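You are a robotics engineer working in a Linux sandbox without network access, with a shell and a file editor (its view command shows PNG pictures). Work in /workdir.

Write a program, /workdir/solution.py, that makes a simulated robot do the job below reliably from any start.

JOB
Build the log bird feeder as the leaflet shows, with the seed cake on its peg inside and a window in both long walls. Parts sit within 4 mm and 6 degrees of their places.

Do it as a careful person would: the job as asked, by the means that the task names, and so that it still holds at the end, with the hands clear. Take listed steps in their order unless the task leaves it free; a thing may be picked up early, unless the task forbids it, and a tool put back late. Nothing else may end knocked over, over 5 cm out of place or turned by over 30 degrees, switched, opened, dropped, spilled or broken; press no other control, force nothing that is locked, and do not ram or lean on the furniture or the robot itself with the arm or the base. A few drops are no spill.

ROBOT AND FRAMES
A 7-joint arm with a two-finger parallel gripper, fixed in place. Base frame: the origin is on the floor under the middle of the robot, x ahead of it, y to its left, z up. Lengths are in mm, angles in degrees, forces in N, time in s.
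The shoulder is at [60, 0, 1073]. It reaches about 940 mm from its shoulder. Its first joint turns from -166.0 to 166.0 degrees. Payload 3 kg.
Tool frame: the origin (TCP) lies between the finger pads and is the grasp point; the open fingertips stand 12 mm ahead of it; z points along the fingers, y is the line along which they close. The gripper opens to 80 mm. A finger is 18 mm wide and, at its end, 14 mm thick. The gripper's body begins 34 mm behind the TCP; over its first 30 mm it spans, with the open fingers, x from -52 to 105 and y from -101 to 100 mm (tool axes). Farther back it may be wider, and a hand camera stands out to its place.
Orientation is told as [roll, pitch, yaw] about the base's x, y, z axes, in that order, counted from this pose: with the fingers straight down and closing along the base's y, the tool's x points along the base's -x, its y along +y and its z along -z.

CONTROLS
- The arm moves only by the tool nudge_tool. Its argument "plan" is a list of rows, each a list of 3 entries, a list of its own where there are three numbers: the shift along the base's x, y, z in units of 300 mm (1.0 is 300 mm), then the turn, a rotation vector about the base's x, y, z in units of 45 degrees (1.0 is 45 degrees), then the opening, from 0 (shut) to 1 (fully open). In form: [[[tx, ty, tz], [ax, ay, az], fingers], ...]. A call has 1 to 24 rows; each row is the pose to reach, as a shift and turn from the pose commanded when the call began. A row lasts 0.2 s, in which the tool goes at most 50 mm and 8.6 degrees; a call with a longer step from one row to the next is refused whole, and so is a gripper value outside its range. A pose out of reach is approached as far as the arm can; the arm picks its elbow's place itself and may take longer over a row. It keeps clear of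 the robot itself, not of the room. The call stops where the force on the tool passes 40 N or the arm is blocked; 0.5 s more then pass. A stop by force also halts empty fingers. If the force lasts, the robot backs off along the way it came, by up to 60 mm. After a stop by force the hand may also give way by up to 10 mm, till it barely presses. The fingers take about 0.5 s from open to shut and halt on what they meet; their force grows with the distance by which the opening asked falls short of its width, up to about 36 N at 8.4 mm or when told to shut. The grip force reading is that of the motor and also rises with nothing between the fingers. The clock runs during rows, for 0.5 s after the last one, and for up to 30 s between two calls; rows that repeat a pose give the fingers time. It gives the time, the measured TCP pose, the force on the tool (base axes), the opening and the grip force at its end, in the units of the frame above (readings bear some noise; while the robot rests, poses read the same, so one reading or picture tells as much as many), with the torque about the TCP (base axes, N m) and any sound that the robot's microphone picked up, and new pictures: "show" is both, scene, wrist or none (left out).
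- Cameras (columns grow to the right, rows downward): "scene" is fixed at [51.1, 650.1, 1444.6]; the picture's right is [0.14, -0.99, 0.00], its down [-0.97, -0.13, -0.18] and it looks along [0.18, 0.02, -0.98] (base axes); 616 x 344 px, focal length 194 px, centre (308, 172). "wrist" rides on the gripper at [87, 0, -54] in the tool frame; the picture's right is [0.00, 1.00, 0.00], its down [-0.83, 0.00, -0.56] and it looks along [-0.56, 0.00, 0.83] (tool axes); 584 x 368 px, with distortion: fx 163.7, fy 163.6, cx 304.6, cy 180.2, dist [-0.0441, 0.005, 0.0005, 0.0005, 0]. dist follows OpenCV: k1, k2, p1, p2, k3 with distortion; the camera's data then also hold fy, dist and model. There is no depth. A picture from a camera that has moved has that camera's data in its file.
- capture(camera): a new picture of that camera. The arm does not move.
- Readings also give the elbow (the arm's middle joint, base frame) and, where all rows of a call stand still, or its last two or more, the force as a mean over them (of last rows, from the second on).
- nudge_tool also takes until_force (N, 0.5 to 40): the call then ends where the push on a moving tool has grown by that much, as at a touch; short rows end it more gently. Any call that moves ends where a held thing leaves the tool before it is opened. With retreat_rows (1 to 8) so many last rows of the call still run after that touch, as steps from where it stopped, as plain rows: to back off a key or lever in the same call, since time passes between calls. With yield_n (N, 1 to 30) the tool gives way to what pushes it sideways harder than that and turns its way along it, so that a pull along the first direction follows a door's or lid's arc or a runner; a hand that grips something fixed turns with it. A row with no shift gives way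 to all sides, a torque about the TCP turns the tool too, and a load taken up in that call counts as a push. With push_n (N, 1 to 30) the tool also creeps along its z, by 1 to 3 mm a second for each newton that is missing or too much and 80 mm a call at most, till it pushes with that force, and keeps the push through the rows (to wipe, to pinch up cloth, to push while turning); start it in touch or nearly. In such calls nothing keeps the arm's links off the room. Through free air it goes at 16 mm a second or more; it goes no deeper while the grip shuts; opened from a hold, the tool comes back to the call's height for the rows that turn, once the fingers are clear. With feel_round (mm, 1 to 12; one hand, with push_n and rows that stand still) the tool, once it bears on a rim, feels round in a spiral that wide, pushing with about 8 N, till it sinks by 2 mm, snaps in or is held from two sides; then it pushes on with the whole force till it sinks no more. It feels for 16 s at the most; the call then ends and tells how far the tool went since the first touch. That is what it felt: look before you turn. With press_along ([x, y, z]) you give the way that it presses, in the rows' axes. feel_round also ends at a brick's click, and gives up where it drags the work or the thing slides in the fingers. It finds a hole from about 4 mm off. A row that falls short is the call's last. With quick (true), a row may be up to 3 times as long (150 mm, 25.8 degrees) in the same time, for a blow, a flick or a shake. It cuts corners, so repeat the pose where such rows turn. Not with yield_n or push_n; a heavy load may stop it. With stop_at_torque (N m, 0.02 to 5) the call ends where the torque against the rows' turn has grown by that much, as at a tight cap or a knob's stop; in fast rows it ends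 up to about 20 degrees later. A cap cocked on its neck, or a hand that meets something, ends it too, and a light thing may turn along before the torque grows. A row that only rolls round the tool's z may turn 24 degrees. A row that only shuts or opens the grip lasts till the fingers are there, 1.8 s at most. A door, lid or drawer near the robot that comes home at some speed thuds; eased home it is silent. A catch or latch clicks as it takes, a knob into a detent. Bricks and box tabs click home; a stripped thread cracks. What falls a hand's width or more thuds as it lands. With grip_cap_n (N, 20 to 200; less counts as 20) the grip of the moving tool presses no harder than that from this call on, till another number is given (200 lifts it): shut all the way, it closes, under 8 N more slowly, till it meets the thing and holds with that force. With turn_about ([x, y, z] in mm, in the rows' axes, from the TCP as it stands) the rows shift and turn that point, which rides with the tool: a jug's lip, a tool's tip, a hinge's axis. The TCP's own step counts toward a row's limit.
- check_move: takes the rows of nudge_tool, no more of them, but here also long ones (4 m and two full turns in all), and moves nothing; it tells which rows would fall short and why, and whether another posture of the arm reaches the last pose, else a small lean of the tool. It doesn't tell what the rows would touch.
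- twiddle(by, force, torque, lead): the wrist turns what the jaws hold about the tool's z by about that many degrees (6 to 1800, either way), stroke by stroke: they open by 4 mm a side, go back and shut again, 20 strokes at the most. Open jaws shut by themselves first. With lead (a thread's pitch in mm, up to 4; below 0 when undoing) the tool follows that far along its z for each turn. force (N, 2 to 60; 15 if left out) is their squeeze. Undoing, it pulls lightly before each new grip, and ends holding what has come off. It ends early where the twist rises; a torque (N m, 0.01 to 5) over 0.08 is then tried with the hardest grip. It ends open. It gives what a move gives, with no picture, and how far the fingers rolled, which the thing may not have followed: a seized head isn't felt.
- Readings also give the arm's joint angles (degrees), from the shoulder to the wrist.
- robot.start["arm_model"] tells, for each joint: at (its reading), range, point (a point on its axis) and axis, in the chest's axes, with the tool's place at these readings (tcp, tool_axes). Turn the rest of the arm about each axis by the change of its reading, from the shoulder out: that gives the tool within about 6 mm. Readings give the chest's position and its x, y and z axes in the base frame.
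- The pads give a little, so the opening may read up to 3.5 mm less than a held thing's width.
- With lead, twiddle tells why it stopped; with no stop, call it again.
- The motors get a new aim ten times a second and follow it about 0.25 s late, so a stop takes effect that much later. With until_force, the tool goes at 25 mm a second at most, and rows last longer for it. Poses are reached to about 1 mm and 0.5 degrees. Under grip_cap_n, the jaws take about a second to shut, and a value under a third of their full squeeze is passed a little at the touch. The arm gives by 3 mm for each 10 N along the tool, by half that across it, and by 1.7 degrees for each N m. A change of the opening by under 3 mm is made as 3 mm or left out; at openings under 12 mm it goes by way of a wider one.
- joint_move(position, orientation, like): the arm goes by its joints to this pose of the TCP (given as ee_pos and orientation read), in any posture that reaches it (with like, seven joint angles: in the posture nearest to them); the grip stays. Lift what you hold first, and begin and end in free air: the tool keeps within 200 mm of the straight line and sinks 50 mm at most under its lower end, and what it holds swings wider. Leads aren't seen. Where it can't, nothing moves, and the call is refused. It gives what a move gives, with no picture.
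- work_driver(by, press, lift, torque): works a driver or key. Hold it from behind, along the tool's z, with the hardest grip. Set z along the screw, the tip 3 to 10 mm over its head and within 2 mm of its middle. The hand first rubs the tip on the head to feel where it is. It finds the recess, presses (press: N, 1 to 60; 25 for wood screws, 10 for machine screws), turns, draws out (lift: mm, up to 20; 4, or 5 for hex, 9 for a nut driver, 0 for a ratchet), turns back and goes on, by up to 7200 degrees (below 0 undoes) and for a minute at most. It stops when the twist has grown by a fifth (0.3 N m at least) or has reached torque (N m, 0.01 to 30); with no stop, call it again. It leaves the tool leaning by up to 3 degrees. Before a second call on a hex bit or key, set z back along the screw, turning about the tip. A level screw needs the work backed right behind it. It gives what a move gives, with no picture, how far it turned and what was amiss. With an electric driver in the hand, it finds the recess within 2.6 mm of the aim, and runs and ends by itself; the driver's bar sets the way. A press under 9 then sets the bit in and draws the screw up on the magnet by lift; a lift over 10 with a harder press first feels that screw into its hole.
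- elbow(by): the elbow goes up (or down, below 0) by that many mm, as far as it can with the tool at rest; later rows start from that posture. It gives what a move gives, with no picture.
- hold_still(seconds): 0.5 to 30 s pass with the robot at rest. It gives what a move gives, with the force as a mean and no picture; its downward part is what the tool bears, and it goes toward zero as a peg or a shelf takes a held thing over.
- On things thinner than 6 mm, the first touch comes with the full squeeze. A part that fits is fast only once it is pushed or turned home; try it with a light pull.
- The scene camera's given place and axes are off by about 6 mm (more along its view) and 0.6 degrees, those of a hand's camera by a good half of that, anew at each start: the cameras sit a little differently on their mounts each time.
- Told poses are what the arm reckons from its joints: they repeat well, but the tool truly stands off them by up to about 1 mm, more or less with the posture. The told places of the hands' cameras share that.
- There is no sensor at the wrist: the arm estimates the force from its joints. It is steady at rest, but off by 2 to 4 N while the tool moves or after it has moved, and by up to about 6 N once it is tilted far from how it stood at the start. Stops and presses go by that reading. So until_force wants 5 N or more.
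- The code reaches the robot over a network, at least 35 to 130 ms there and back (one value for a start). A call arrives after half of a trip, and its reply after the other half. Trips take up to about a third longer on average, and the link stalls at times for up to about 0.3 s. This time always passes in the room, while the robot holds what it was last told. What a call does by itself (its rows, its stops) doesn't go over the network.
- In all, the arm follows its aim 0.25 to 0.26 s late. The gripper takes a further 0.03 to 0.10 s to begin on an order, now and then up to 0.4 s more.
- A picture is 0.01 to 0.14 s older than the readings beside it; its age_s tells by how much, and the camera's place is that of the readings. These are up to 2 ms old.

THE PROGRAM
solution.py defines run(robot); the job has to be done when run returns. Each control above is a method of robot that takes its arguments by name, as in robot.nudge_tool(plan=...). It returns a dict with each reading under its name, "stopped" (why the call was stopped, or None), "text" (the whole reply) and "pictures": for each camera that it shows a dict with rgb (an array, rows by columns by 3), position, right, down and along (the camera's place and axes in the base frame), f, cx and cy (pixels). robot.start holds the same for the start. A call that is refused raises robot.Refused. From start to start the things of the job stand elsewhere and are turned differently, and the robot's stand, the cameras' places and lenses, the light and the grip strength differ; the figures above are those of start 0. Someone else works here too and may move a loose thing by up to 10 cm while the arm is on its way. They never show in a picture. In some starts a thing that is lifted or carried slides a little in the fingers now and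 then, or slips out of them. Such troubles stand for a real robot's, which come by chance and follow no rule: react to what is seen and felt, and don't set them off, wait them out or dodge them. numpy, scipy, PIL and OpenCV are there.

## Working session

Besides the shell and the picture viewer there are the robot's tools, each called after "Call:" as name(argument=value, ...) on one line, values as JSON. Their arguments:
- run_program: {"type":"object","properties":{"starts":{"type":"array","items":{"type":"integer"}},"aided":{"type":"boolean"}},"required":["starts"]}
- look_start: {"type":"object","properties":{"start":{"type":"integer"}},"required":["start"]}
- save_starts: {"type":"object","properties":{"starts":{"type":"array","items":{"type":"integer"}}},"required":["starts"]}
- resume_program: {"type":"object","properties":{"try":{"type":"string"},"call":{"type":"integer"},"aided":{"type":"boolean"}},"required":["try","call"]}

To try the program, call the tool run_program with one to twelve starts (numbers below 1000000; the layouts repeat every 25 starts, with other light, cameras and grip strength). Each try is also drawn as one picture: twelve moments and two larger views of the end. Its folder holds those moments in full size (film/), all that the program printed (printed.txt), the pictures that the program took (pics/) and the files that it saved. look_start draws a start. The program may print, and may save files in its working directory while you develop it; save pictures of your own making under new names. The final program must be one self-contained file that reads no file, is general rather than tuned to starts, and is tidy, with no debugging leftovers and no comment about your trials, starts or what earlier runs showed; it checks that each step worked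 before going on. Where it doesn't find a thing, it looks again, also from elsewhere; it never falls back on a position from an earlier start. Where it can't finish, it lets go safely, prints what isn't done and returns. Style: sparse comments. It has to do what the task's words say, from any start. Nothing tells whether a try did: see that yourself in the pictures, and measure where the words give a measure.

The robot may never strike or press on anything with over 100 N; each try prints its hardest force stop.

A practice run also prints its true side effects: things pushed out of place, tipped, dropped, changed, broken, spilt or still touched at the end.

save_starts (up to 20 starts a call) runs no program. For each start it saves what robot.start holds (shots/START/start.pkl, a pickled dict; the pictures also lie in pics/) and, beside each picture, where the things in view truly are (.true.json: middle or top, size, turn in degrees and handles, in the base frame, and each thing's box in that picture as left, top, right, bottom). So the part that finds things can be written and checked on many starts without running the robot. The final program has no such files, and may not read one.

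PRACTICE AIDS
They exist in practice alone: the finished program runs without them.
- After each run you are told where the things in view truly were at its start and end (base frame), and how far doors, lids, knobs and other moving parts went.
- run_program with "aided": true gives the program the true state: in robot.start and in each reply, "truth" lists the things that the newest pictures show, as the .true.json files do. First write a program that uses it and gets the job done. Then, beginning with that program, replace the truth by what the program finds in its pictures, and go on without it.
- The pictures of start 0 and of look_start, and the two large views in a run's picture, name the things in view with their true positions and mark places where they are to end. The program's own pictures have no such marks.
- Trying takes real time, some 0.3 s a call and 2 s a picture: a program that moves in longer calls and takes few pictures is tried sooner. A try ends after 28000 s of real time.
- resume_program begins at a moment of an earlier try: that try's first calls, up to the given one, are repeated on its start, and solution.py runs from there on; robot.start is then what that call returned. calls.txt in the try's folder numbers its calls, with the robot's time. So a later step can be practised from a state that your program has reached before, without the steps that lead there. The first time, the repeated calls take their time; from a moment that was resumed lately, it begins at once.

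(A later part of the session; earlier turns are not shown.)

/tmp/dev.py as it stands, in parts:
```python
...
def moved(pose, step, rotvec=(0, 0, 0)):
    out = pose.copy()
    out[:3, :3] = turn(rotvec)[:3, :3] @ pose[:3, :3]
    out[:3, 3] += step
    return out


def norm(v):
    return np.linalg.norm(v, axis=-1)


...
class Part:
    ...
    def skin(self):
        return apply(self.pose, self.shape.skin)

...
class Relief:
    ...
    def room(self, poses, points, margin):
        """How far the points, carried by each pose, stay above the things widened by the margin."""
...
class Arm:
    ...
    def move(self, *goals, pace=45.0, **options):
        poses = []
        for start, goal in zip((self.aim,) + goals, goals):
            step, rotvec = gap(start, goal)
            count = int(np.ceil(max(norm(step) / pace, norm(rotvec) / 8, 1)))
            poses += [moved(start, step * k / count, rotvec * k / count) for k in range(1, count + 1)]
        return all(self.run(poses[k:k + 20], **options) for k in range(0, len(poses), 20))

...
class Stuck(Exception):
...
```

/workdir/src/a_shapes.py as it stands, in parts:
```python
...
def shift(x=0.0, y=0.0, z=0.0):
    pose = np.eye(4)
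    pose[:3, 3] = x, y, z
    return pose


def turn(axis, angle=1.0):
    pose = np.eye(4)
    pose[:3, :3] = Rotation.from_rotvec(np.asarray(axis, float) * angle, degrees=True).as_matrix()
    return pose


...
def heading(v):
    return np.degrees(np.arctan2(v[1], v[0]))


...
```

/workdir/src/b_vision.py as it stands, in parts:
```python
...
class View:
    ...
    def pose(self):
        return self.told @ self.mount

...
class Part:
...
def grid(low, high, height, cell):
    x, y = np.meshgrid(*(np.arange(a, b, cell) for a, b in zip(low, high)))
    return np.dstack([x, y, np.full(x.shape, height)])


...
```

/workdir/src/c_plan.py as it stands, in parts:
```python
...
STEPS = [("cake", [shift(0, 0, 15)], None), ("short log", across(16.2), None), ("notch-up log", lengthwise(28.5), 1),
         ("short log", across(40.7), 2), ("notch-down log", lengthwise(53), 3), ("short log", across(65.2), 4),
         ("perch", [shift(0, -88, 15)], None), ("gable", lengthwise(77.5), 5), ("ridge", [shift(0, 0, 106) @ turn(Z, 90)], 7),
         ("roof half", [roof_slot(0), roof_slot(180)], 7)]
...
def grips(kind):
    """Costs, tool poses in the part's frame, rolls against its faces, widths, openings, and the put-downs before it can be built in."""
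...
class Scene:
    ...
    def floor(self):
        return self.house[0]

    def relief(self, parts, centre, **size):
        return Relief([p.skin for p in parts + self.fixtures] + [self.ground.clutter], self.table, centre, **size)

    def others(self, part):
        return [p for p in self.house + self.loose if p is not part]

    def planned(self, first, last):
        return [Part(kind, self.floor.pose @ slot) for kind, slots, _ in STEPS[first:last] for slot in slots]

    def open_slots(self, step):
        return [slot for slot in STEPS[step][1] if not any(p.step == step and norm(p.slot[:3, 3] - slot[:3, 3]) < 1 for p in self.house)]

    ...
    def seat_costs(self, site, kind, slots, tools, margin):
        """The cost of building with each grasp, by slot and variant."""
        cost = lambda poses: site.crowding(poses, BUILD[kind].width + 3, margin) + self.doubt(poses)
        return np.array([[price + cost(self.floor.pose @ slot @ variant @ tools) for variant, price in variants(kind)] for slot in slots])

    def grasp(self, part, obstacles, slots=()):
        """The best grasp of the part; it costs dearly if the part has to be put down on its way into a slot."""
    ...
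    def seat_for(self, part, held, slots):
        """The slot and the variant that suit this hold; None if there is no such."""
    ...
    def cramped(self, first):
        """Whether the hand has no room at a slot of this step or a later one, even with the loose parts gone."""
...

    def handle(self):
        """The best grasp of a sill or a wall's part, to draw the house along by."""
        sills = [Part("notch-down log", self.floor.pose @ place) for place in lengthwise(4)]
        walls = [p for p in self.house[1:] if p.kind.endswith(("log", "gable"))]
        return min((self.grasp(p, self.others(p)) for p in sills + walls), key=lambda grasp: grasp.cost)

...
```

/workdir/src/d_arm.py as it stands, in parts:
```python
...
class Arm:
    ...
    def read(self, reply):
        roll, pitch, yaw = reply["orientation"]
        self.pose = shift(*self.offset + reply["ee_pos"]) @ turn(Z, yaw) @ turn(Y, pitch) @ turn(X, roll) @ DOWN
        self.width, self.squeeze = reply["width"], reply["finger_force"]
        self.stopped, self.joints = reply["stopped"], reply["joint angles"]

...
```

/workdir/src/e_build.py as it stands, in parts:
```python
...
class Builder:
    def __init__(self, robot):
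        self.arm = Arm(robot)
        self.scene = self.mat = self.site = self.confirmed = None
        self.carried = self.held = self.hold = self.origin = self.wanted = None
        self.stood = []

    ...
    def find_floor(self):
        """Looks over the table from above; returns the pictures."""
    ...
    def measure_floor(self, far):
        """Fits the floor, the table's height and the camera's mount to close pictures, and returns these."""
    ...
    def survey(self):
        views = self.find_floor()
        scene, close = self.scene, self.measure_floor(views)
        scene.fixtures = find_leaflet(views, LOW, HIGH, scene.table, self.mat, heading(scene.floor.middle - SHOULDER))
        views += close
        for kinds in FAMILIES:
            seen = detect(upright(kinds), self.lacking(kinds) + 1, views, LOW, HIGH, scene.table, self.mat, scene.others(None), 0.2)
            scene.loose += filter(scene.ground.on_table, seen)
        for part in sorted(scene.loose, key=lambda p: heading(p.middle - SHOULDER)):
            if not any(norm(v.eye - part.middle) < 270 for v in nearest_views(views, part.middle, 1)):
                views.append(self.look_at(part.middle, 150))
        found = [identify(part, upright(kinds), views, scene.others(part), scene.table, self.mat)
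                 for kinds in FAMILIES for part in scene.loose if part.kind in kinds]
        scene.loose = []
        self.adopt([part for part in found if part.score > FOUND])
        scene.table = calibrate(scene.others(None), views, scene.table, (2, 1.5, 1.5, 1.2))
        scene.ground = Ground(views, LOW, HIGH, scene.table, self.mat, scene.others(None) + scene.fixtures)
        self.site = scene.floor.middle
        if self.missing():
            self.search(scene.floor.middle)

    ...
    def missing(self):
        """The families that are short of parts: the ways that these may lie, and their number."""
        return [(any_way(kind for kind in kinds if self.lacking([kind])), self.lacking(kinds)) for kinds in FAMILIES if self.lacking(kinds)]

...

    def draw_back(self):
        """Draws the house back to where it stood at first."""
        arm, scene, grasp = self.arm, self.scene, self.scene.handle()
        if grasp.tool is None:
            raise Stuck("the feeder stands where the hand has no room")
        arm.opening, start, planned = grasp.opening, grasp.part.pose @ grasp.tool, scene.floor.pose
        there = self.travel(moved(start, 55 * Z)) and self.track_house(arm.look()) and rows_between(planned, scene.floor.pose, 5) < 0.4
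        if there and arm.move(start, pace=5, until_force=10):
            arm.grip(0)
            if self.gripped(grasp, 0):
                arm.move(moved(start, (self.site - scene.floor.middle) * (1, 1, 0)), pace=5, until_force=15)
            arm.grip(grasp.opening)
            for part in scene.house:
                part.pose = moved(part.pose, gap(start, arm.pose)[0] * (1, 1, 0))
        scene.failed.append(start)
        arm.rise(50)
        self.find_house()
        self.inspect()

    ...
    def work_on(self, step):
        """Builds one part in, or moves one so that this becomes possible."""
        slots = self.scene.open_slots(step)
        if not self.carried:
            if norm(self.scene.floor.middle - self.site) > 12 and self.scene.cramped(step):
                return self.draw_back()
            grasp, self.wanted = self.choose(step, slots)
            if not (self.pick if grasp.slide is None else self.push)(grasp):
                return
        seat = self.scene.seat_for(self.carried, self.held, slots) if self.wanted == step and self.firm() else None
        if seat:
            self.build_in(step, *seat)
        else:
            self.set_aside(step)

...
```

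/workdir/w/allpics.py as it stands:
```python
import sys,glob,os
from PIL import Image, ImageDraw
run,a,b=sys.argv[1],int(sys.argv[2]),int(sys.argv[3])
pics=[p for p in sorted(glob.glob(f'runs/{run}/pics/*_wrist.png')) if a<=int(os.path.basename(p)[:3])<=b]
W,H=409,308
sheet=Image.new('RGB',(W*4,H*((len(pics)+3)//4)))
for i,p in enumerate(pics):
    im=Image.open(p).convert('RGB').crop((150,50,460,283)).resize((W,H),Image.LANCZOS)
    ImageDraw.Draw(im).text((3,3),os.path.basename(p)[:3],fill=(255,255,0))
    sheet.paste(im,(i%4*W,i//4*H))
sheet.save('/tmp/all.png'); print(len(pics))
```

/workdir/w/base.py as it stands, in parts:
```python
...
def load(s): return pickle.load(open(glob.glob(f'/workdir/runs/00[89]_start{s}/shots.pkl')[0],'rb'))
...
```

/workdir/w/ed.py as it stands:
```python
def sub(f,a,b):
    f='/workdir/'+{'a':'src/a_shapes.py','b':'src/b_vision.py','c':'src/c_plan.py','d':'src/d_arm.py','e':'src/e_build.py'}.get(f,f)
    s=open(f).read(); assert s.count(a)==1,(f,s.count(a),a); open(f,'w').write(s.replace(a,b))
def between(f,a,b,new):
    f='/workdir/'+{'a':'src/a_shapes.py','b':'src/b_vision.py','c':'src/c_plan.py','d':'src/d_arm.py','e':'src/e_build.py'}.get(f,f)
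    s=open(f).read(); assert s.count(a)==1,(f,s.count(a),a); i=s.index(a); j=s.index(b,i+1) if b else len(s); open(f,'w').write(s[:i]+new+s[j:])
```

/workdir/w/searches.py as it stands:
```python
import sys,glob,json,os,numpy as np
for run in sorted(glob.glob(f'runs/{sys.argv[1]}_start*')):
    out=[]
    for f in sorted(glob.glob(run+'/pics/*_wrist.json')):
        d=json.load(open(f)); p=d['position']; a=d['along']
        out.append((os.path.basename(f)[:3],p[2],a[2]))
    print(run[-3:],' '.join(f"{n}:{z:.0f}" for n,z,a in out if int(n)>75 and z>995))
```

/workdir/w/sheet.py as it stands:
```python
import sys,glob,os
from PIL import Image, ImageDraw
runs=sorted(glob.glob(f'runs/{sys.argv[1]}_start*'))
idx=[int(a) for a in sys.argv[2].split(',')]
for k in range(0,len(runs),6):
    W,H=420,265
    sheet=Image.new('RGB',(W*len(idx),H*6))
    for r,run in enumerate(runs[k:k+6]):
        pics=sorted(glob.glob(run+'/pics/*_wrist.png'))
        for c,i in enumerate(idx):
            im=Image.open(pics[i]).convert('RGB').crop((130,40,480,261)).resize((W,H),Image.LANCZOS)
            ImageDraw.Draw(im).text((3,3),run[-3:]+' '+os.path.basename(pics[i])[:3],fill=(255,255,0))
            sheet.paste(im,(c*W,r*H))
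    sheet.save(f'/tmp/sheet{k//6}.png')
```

```bash
cd /workdir; ls w; ls -d runs/*_start13 runs/*_start113 runs/*_start138 runs/*_start163 runs/*_start213 runs/*_start313 runs/*_start438 runs/*_start463 runs/*_start513 runs/*_start538 runs/*_start563 runs/*_start588 2>/dev/null; python3 w/allpics.py 069_start613 0 75
```

```text
a.png
a1.png
allpics.py
arm0.py
around.py
b.pkl
b.png
b2.py
base.py
bench.py
bund.py
c1.py
c2.py
c3.py
c4.py
c5.py
c6.py
c7.py
cakes.py
cakestat.py
calls.py
det0.pkl
det1.pkl
det10.pkl
det11.pkl
det12.pkl
det13.pkl
det14.pkl
det15.pkl
det16.pkl
det17.pkl
det18.pkl
det19.pkl
det2.pkl
det20.pkl
det21.pkl
det22.pkl
det23.pkl
det24.pkl
det3.pkl
det5.pkl
det6.pkl
det7.pkl
det8.pkl
det9.pkl
dev.py
e1.py
e2.py
e3.py
e4.py
e5.py
ed.py
ev1.py
exp1.py
exp2.py
exp3.py
exp4.py
exp5.py
exp_c2.py
exp_cake.py
exp_drag.py
exp_drop.py
exp_inspect.py
exp_over.py
g1.py
g2.py
g3.py
g4.py
geo.py
h1.py
hooks.py
ins.py
ins2.py
ins3.py
ins4.py
leaf0.pkl
leaf1.pkl
leaf10.pkl
leaf11.pkl
leaf12.pkl
leaf13.pkl
leaf14.pkl
leaf15.pkl
leaf16.pkl
leaf17.pkl
leaf18.pkl
leaf19.pkl
leaf2.pkl
leaf20.pkl
leaf21.pkl
leaf22.pkl
leaf23.pkl
leaf24.pkl
leaf3.pkl
leaf5.pkl
leaf6.pkl
leaf7.pkl
leaf8.pkl
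leaf9.pkl
m0.png
m1.png
m2.png
m3.png
m4.png
meas.py
mon.sh
mont.py
mos.py
mos2.py
o1.txt
o2.txt
pics.py
q.py
r1.txt
r2.txt
replay.py
roofpose.pkl
runs.txt
searches.py
sh.py
sheet.py
show.py
sp.py
st.py
stats.py
sum.sh
t1.py
t10.py
t11.py
t12.py
t13.py
t14.py
t15.py
t16.pkl
t16.py
t17.py
t18.py
t19.py
t2.py
t20.py
t21.py
t22.py
t23.py
t24.py
t25.py
t26.py
t27.py
t28.py
t29.py
t3.py
t30.py
t31.py
t32.py
t33.py
t34.py
t35.py
t36.py
t37.py
t38.py
t39.py
t4.py
t40.py
t41.py
t42.py
t43.py
t44.py
t45.py
t46.py
t47.py
t48.py
t49.py
t5.py
t50.py
t51.py
t52.py
t53.py
t54.py
t55.py
t6.py
t60.py
t61.py
t62.py
t63.py
t64.py
t65.py
t66.py
t67.py
t68.py
t7.py
t70.py
t71.py
t72.py
t73.py
t74.py
t8.py
t9.py
truth045.txt
v1.py
v2.py
v3.py
v4.py
views.py
runs/009_start13
runs/024_start113
runs/026_start113
runs/037_start313
runs/044_start438
runs/049_start463
runs/051_start513
runs/055_start538
runs/056_start563
runs/057_start563
runs/058_start563
runs/061_start588
30
```

View /tmp/all.png

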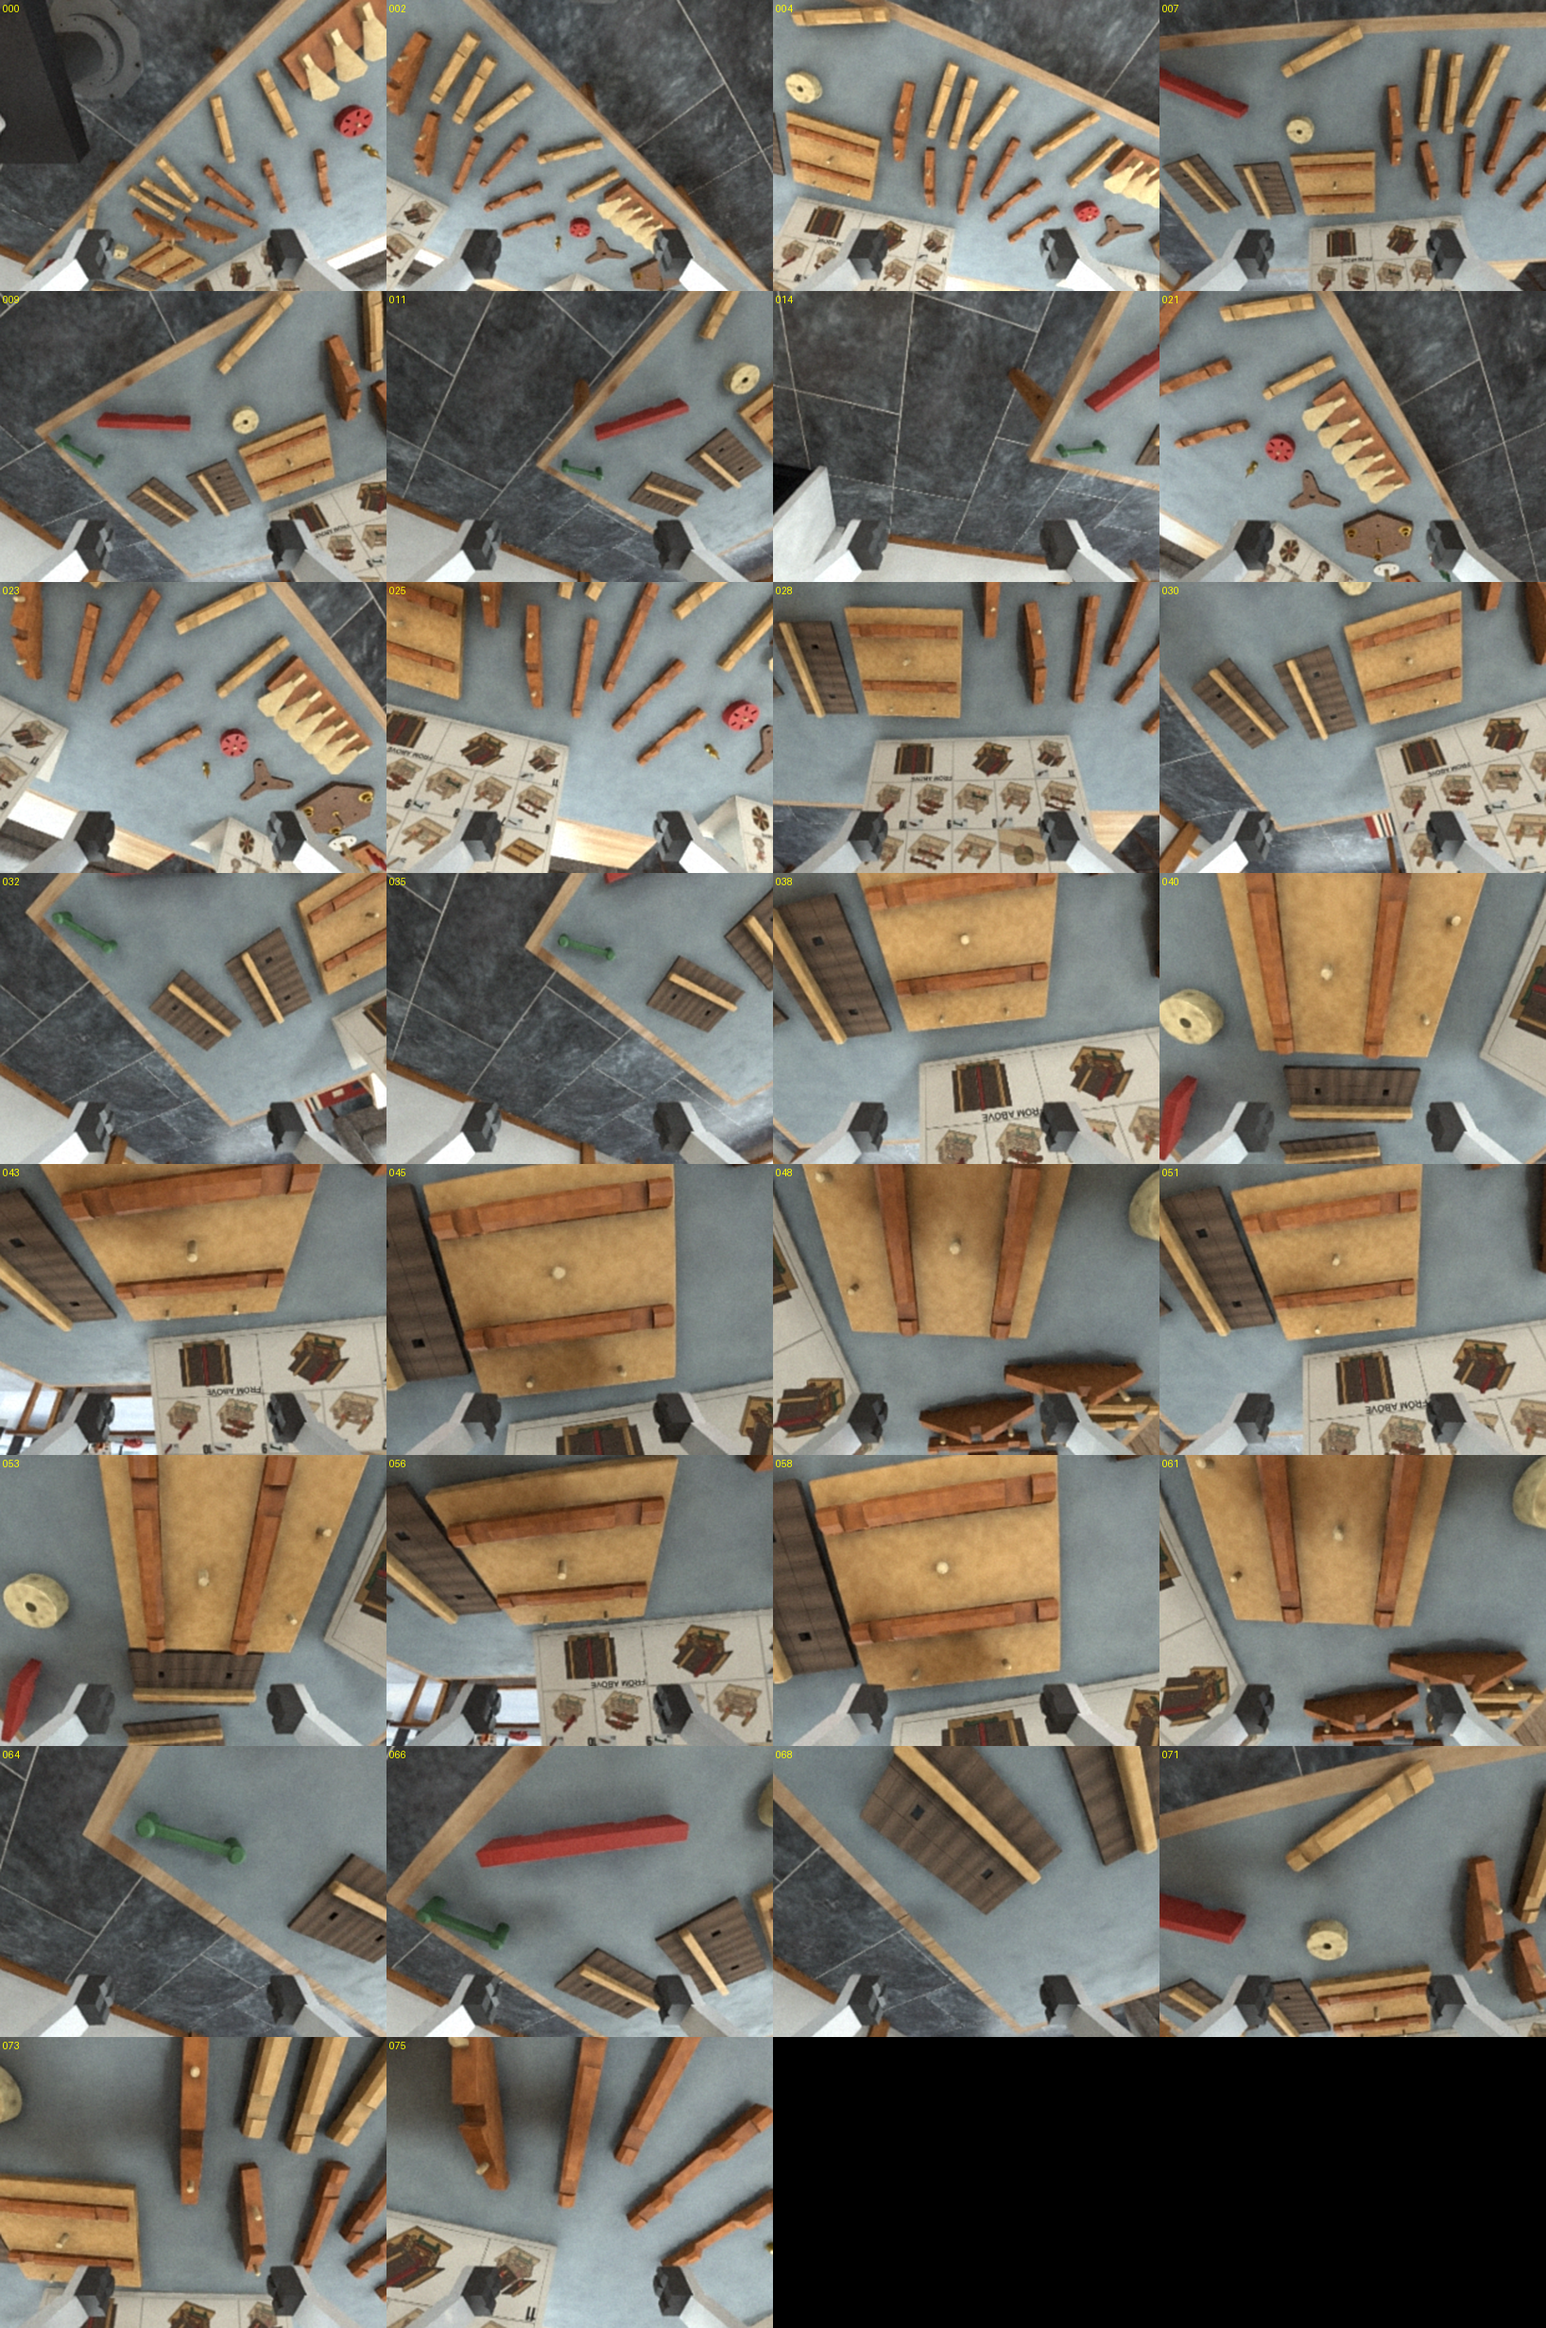

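```bash
cd /workdir; ls runs/056_start563 runs/055_start538 | head -50; cat w/base.py; cat w/t74.py | head -40; sed -n '/^def grips/,/^class Scene/p' src/c_plan.py; cat runs/069_start613/pics/318_wrist.json
```

```text
runs/055_start538:
calls.txt
cp_0.pkl
cp_1.pkl
cp_10.pkl
cp_2.pkl
cp_3.pkl
cp_4.pkl
cp_5.pkl
cp_6.pkl
cp_7.pkl
cp_8.pkl
cp_9.pkl
film
film.png
log.txt
pics
printed.txt
rec.pkl
replies.pkl
solution.py
spot_1.pkl

runs/056_start563:
calls.txt
cp_0.pkl
cp_1.pkl
cp_2.pkl
cp_3.pkl
cp_4.pkl
cp_5.pkl
cp_6.pkl
film
film.png
log.txt
pics
printed.txt
rec.pkl
replies.pkl
solution.py
import json,time,glob,pickle,os
exec(''.join(open(f).read() for f in sorted(glob.glob('/workdir/src/[a-y]_*.py'))))
np.set_printoptions(precision=2,suppress=True,linewidth=200)
def tool(r): return shift(*r['ee_pos'])@turn(Z,r['orientation'][2])@turn(Y,r['orientation'][1])@turn(X,r['orientation'][0])@turn(Y,180)
def truth(s):
    th={}
    for c in ['scene','wrist']:
        f=f'/workdir/shots/{s}/pics/000_{c}.true.json'
        if os.path.exists(f):
            for t in json.load(open(f))['things']: th[(t['name'],tuple(t['centre']))]=t
    out=[]
    for t in th.values():
        k={'feeder floor':'floor','seed cake':'cake'}.get(t['name'],t['name']);P=shift(*t['centre'][:2],740)@turn(Z,t['yaw'])
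        if k=='floor':P=P@shift(0,15,0)
        if k=='roof half':P=P@turn(Z,-90)
        if k=='window log':k='notch-down log' if t['tilt']>90 else 'notch-up log'
        out.append(Part(k,P))
    return out
def load(s): return pickle.load(open(glob.glob(f'/workdir/runs/00[89]_start{s}/shots.pkl')[0],'rb'))
def sheet(ims,nc,fn):
    ims=list(ims)
    while len(ims)%nc: ims.append(np.zeros_like(ims[0]))
    cv2.imwrite(fn,np.vstack([np.hstack(ims[i:i+nc]) for i in range(0,len(ims),nc)])[:,:,::-1])
def overlay(v,parts,k=2,crop=(0,300,100,510),col=(0,255,255)):
    a,b,c,d=crop;im=cv2.resize((v.image[a:b,c:d]//64).astype(np.uint8),None,fx=k,fy=k,interpolation=cv2.INTER_CUBIC)
    for p in parts:
        for u in v.project(apply(p.pose,p.shape.points[visible_edges(p,v,parts)])):
            cv2.circle(im,(int(round((u[0]-c+.5)*k-.5)),int(round((u[1]-a+.5)*k-.5))),1 if k>2 else 0,col,-1)
    return im
def detected(s):
    D,z,mat,M=pickle.load(open(f'/workdir/w/det{s}.pkl','rb'));P=[]
    for k,p,sc in D:
        if k=='window log':
            k='notch-up log'
            if p[2,2]<0:k='notch-down log';p=p@shift(0,0,24)@turn(X,180)
        q=Part(k,p);q.score=sc;P.append(q)
    out=[]
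    for ks,n in [(['floor'],1),(['roof half'],2),(['cake'],1),(['ridge'],1),(['perch'],1),(['notch-up log','notch-down log','gable'],6),(['short log'],6)]:
        out+=[p for p in P if p.kind in ks][:n]
    return out,z,mat,M
from t61 import *
rows=[]
for k in (15,22):
    st,V=spot('067_start579',k); print(st['args'])
    rows.append(np.hstack([cv2.resize(v.rgb,(480,302),interpolation=cv2.INTER_AREA) for v in (V*2)[:4]]))
Image.fromarray(np.vstack(rows)).save('/tmp/a.png')
def grips(kind):
    """Costs, tool poses in the part's frame, rolls against its faces, widths, openings, and the put-downs before it can be built in."""
    options = []
    for rest in [way.pose for way in rests(kind) if way.pose[2, 0] ** 2 < 0.5 and np.allclose(way.pose, way.release)]:
        itself = Relief([apply(rest, SHAPES[kind].skin)], 0, np.zeros(3), 250)
        for cost, pose, width in pinches(kind, rest):
            steady = pose[2, 2] < -0.93 and abs(pose[0, 3]) <= 0.66 * BUILD[kind].span + 0.1 and abs(width - BUILD[kind].width) < 1
            detours = 0 if steady else 1 + best_rest(kind, pose, round(width + 4)).regrasps
            cost += max(10 - itself.room(rest @ pose[None], BODY, 2)[0], 0) / 2
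            for roll in (0, 8, -8, 15, -15, 22, -22) if rest[2, 2] > 0.9 and kind != "cake" else [0]:
                tool, least = pose @ turn(X, roll), round(width + 6 + 0.6 * abs(roll))
                for opening, margin, price in [(least, 0, abs(roll) / 2)] if roll else [(least, 1.5, 0), (least + 6, 1.5, 0), (least, 0, 5)]:
                    if detours < 4 and itself.room(rest @ tool[None], hand_points(opening), margin)[0] > 0.3:
                        options.append((cost + price, tool, roll, width, opening, max(detours, abs(roll) > 15)))
                        break
    return [np.array(column) for column in zip(*sorted(options, key=lambda o: o[0] + SET_ASIDE * o[5] ** 2))]


@functools.cache
def pushing_hands():
    """Poses of the shut hand, upright and tilted, with the fingertips just over the origin or over a board lying there."""
    hands = [turn(Z, towards) @ turn(Y, tilt) @ turn(Z, yaw) @ DOWN
             for tilt in (0, 20, 40) for towards in range(0, 360, 30 if tilt else 360) for yaw in range(0, 360, 30)]
    tips = np.array(list(itertools.product((-9, 9), (-14.5, 14.5), [12])))
    return np.array([moved(hand, (lift - apply(hand, tips)[:, 2].min()) * Z - 12 * hand[:3, 2] * (1, 1, 0)) for hand in hands for lift in (2, 9)])


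def pushed(part, spot, slide):
    """Roughly how a lying part moves when a spot of it is pushed along."""
    gyration, lever = 0.55 * part.shape.high[0], np.cross(spot - part.middle, slide)[2] / norm(slide)
    step = slide / (1 + (lever / gyration) ** 2)
    return shift(*part.middle + step) @ turn(Z, np.degrees(norm(step) * lever / gyration ** 2)) @ shift(*-part.middle)


class Scene:
{"position": [621.6, -44.3, 847.0], "right": [-0.9258, 0.3781, 0.0008], "down": [0.313, 0.7653, 0.5624], "along": [0.212, 0.5209, -0.8268], "f": 163.7, "cx": 304.6, "cy": 180.2, "fy": 163.6, "dist": [-0.0441, 0.005, 0.0005, 0.0005, 0], "model": "radial", "age_s": 0.033}
```

```bash
cd /workdir; cat > w/t80.py <<'E'
import sys,types
exec(open('/workdir/w/base.py').read())
sys.modules['sol']=sys.modules['__main__']
Part.propped=Part.doubtful=False
def cp(run,k): return pickle.load(open(f'/workdir/runs/{run}/cp_{k}.pkl','rb'))
def place(sc,x,y,dyaw=0):
    m=sc.floor.middle; M=shift(x,y,0)@turn(Z,dyaw)@shift(-m[0],-m[1],0)
    for p in sc.house: p.pose=M@p.pose
if __name__=='__main__' and len(sys.argv)>1:
    sc=cp('055_start538',6)['scene']; print(sc.floor.middle, heading(sc.floor.pose[:,0]))
    for xy in ((547,389),(560,392),(568,394),(576,396)):
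        place(sc,*xy); t=time.time(); c=sc.cramped(6); t=time.time()-t
        perch=[p for p in sc.loose if p.kind=='perch'][0]; g=sc.grasp(perch,sc.others(perch),sc.open_slots(6))
        print(xy,c,'%.2fs'%t,g.cost,sc.seat_for(perch,turn(X,g.roll)@inv(g.tool),sc.open_slots(6)) is not None)
    seen={}
    for f in sorted(glob.glob('/workdir/runs/0[45-6]*/cp_0.pkl')): seen[int(f.split('start')[1].split('/')[0])%25]=f
    for l,f in sorted(seen.items()):
        sc=pickle.load(open(f,'rb'))['scene']; t=time.time(); worst=[]
        for step,(kind,slots,_) in enumerate(STEPS):
            _, tools, rolls, _, _, detours = grips(kind)
            site = sc.relief([sc.floor] + sc.planned(0, step), sc.floor.middle)
            worst.append(sc.seat_costs(site, kind, slots, tools[(detours == 0) & (rolls == 0)][:300], 1).min((1, 2)).max())
        print(l,f[14:27],np.round(worst,1),'%.1fs'%(time.time()-t))
E
python3 w/t80.py x
```

```text
[547.68 389.24 757.55] 135.1099809075925
(547, 389) False 9.42s 6.0 True
(560, 392) False 0.65s 6.0 True
(568, 394) False 0.63s 7.899455782312925 True
(576, 396) True 0.05s 17.0 False
0 068_start575/ [0.  0.  0.  0.  0.  0.  4.  0.  0.  0.6] 13.3s
1 068_start576/ [0. 0. 0. 0. 0. 0. 4. 0. 0. 0.] 2.5s
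2 068_start577/ [0. 0. 0. 0. 0. 0. 4. 0. 0. 0.] 2.2s
3 068_start578/ [0. 0. 0. 0. 0. 0. 4. 0. 0. 0.] 2.7s
4 068_start579/ [0. 0. 0. 0. 0. 0. 4. 0. 0. 0.] 2.3s
5 068_start580/ [0. 0. 0. 0. 0. 0. 4. 0. 0. 0.] 2.7s
6 068_start581/ [0.  0.  0.  0.  0.  0.  4.  0.  0.  5.2] 2.6s
7 068_start582/ [0. 0. 0. 0. 0. 0. 4. 0. 0. 0.] 2.7s
8 068_start583/ [0. 0. 0. 0. 0. 0. 4. 0. 0. 0.] 2.6s
9 068_start584/ [0. 0. 0. 0. 0. 0. 4. 0. 0. 5.] 2.6s
10 068_start585/ [0. 0. 0. 0. 0. 0. 4. 0. 0. 0.] 2.0s
11 068_start586/ [0. 0. 0. 0. 0. 0. 4. 0. 0. 0.] 2.6s
12 055_start537/ [0. 0. 0. 0. 0. 0. 4. 0. 0. 0.] 2.6s
13 056_start563/ [0. 0. 0. 0. 0. 0. 4. 0. 0. 0.] 2.7s
14 056_start564/ [0. 0. 0. 0. 0. 0. 4. 0. 0. 0.] 2.7s
15 055_start540/ [0. 0. 0. 0. 0. 0. 4. 0. 0. 0.] 2.7s
16 056_start566/ [0. 0. 0. 0. 0. 0. 4. 0. 0. 0.] 2.7s
17 055_start542/ [0. 0. 0. 0. 0. 0. 4. 0. 0. 0.] 2.7s
18 056_start568/ [0. 0. 0. 0. 0. 0. 4. 0. 0. 0.] 2.6s
19 055_start544/ [0. 0. 0. 0. 0. 0. 4. 0. 0. 0.] 2.6s
20 055_start545/ [0. 0. 0. 0. 0. 0. 4. 0. 0. 0.] 2.2s
21 055_start546/ [0. 0. 0. 0. 0. 0. 4. 0. 0. 0.] 2.6s
22 056_start572/ [0. 0. 0. 0. 0. 0. 4. 0. 0. 0.] 2.5s
23 055_start548/ [0. 0. 0. 0. 0. 0. 4. 0. 0. 0.] 2.7s
24 056_start549/ [0. 0. 0. 0. 0. 0. 4. 0. 0. 0.] 2.7s
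```

```bash
cd /workdir; cat > /tmp/e.py <<'E'
exec(open('/workdir/w/ed.py').read())
sub('c','''    def handle(self):
''','''    def way_back(self, site, step):
        """A slide of the house over bare mat, to a place near the site where the hand has room; None if there is no such."""
        relief, trial = self.relief(self.loose, self.floor.middle), copy.copy(self)
        for offset in sorted(grid((-60, -60), (61, 61), 0, 20).reshape(-1, 3), key=norm):
            slide = (site + offset - self.floor.middle) * (1, 1, 0)
            way = [shift(*share * slide) for share in (0.5, 0.75, 1)]
            trial.house = [Part("floor", way[-1] @ self.floor.pose)]
            if norm(slide) > 12 and relief.room(way, self.floor.skin[::5] + 3 * Z, 2).min() > 0 and not trial.cramped(step):
                return slide
        return None

    def handle(self):
''')
sub('e','''        self.scene = self.mat = self.site = self.confirmed = None
''','''        self.scene = self.mat = self.site = self.checked = self.confirmed = None
''')
sub('e','''        views = self.find_floor()
        scene, close = self.scene, self.measure_floor(views)
''','''        views = self.find_floor()
        self.site = self.scene.floor.middle
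        scene, close = self.scene, self.measure_floor(views)
''')
sub('e','''        self.site = scene.floor.middle
        if self.missing():''','''        if self.missing():''')
sub('e','''    def draw_back(self):
        """Draws the house back to where it stood at first."""
        arm, scene, grasp = self.arm, self.scene, self.scene.handle()
        if grasp.tool is None:
            raise Stuck("the feeder stands where the hand has no room")
        arm.opening, start, planned''','''    def make_room(self, step):
        """Whether the house stands where the hand has no room, and a try was made to draw it away."""
        scene = self.scene
        if self.checked is not None and norm(scene.floor.middle - self.checked) < 4:
            return False
        slide = scene.way_back(self.site, step) if scene.cramped(step) else None
        if slide is None or (grasp := scene.handle()).tool is None:
            self.checked = scene.floor.middle
            return False
        self.draw(grasp, slide)
        return True

    def draw(self, grasp, slide):
        arm, scene = self.arm, self.scene
        arm.opening, start, planned''')
sub('e','''arm.move(moved(start, (self.site - scene.floor.middle) * (1, 1, 0)), pace=5, until_force=15)''','''arm.move(moved(start, slide), pace=5, until_force=15)''')
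sub('e','''            if norm(self.scene.floor.middle - self.site) > 12 and self.scene.cramped(step):
                return self.draw_back()
''','''            if self.make_room(step):
                return
''')
E
python3 /tmp/e.py; grep -n "draw_back\|cramped\|handle" w/hooks.py w/dev.py src/*.py
cat > w/t81.py <<'E'
exec(open('/workdir/w/t80.py').read())
for k in (0,6):
    sc=cp('055_start538',k)['scene']; site=sc.floor.middle
    place(sc,576,396,0.8)
    for s in (site,sc.floor.middle):
        t=time.time(); print(k,sc.cramped(k),sc.way_back(s,k),'%.1f'%(time.time()-t)); 
    g=sc.handle(); print(g.cost,g.part.kind,g.opening,g.roll,(g.part.pose@g.tool)[:3,2:].T)
E
python3 w/t81.py
```

```text
w/hooks.py:50:_wrap(Builder, "draw_back", lambda b: (L("  DRAW BACK", b.site - b.scene.floor.middle), b.scene.floor.pose)[1], lambda b, c, r: L("  DRAWN", V6(c, b.scene.floor.pose), b.site - b.scene.floor.middle))
src/c_plan.py:323:    def cramped(self, first):
src/c_plan.py:339:            if norm(slide) > 12 and relief.room(way, self.floor.skin[::5] + 3 * Z, 2).min() > 0 and not trial.cramped(step):
src/c_plan.py:343:    def handle(self):
src/e_build.py:370:        slide = scene.way_back(self.site, step) if scene.cramped(step) else None
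src/e_build.py:371:        if slide is None or (grasp := scene.handle()).tool is None:
0 True [-29.31  -7.59   0.  ] 23.5
0 True [-20.   0.   0.] 4.7
7.833333333333334 notch-down log 40 0 [[  0.    -0.    -1.  ]
 [535.18 353.4  769.79]]
6 True [-28.32  -6.76   0.  ] 0.7
6 True [-20.   0.   0.] 0.7
0.6666666666666665 short log 40 0 [[ -0.    -0.    -1.  ]
 [523.9  426.18 822.11]]
```

```bash
cd /workdir; python3 w/sheet.py 069 -14,-3,-2,-1; python3 w/searches.py 069 2>&1 | tail -30
```

```text
611 085:1013 426:1038 429:1037
612 425:1038 427:1037
613 
614 413:1038 415:1037
615 234:1004 290:1004 304:1004 497:1038 500:1038
616 415:1038 417:1037
617 420:1038 422:1039
618 078:1003 277:1004 289:1004 441:1038 443:1038
619 421:1038 423:1038
620 389:1004 433:1039 436:1039
621 406:1039 408:1038
622 407:1038 409:1039
```

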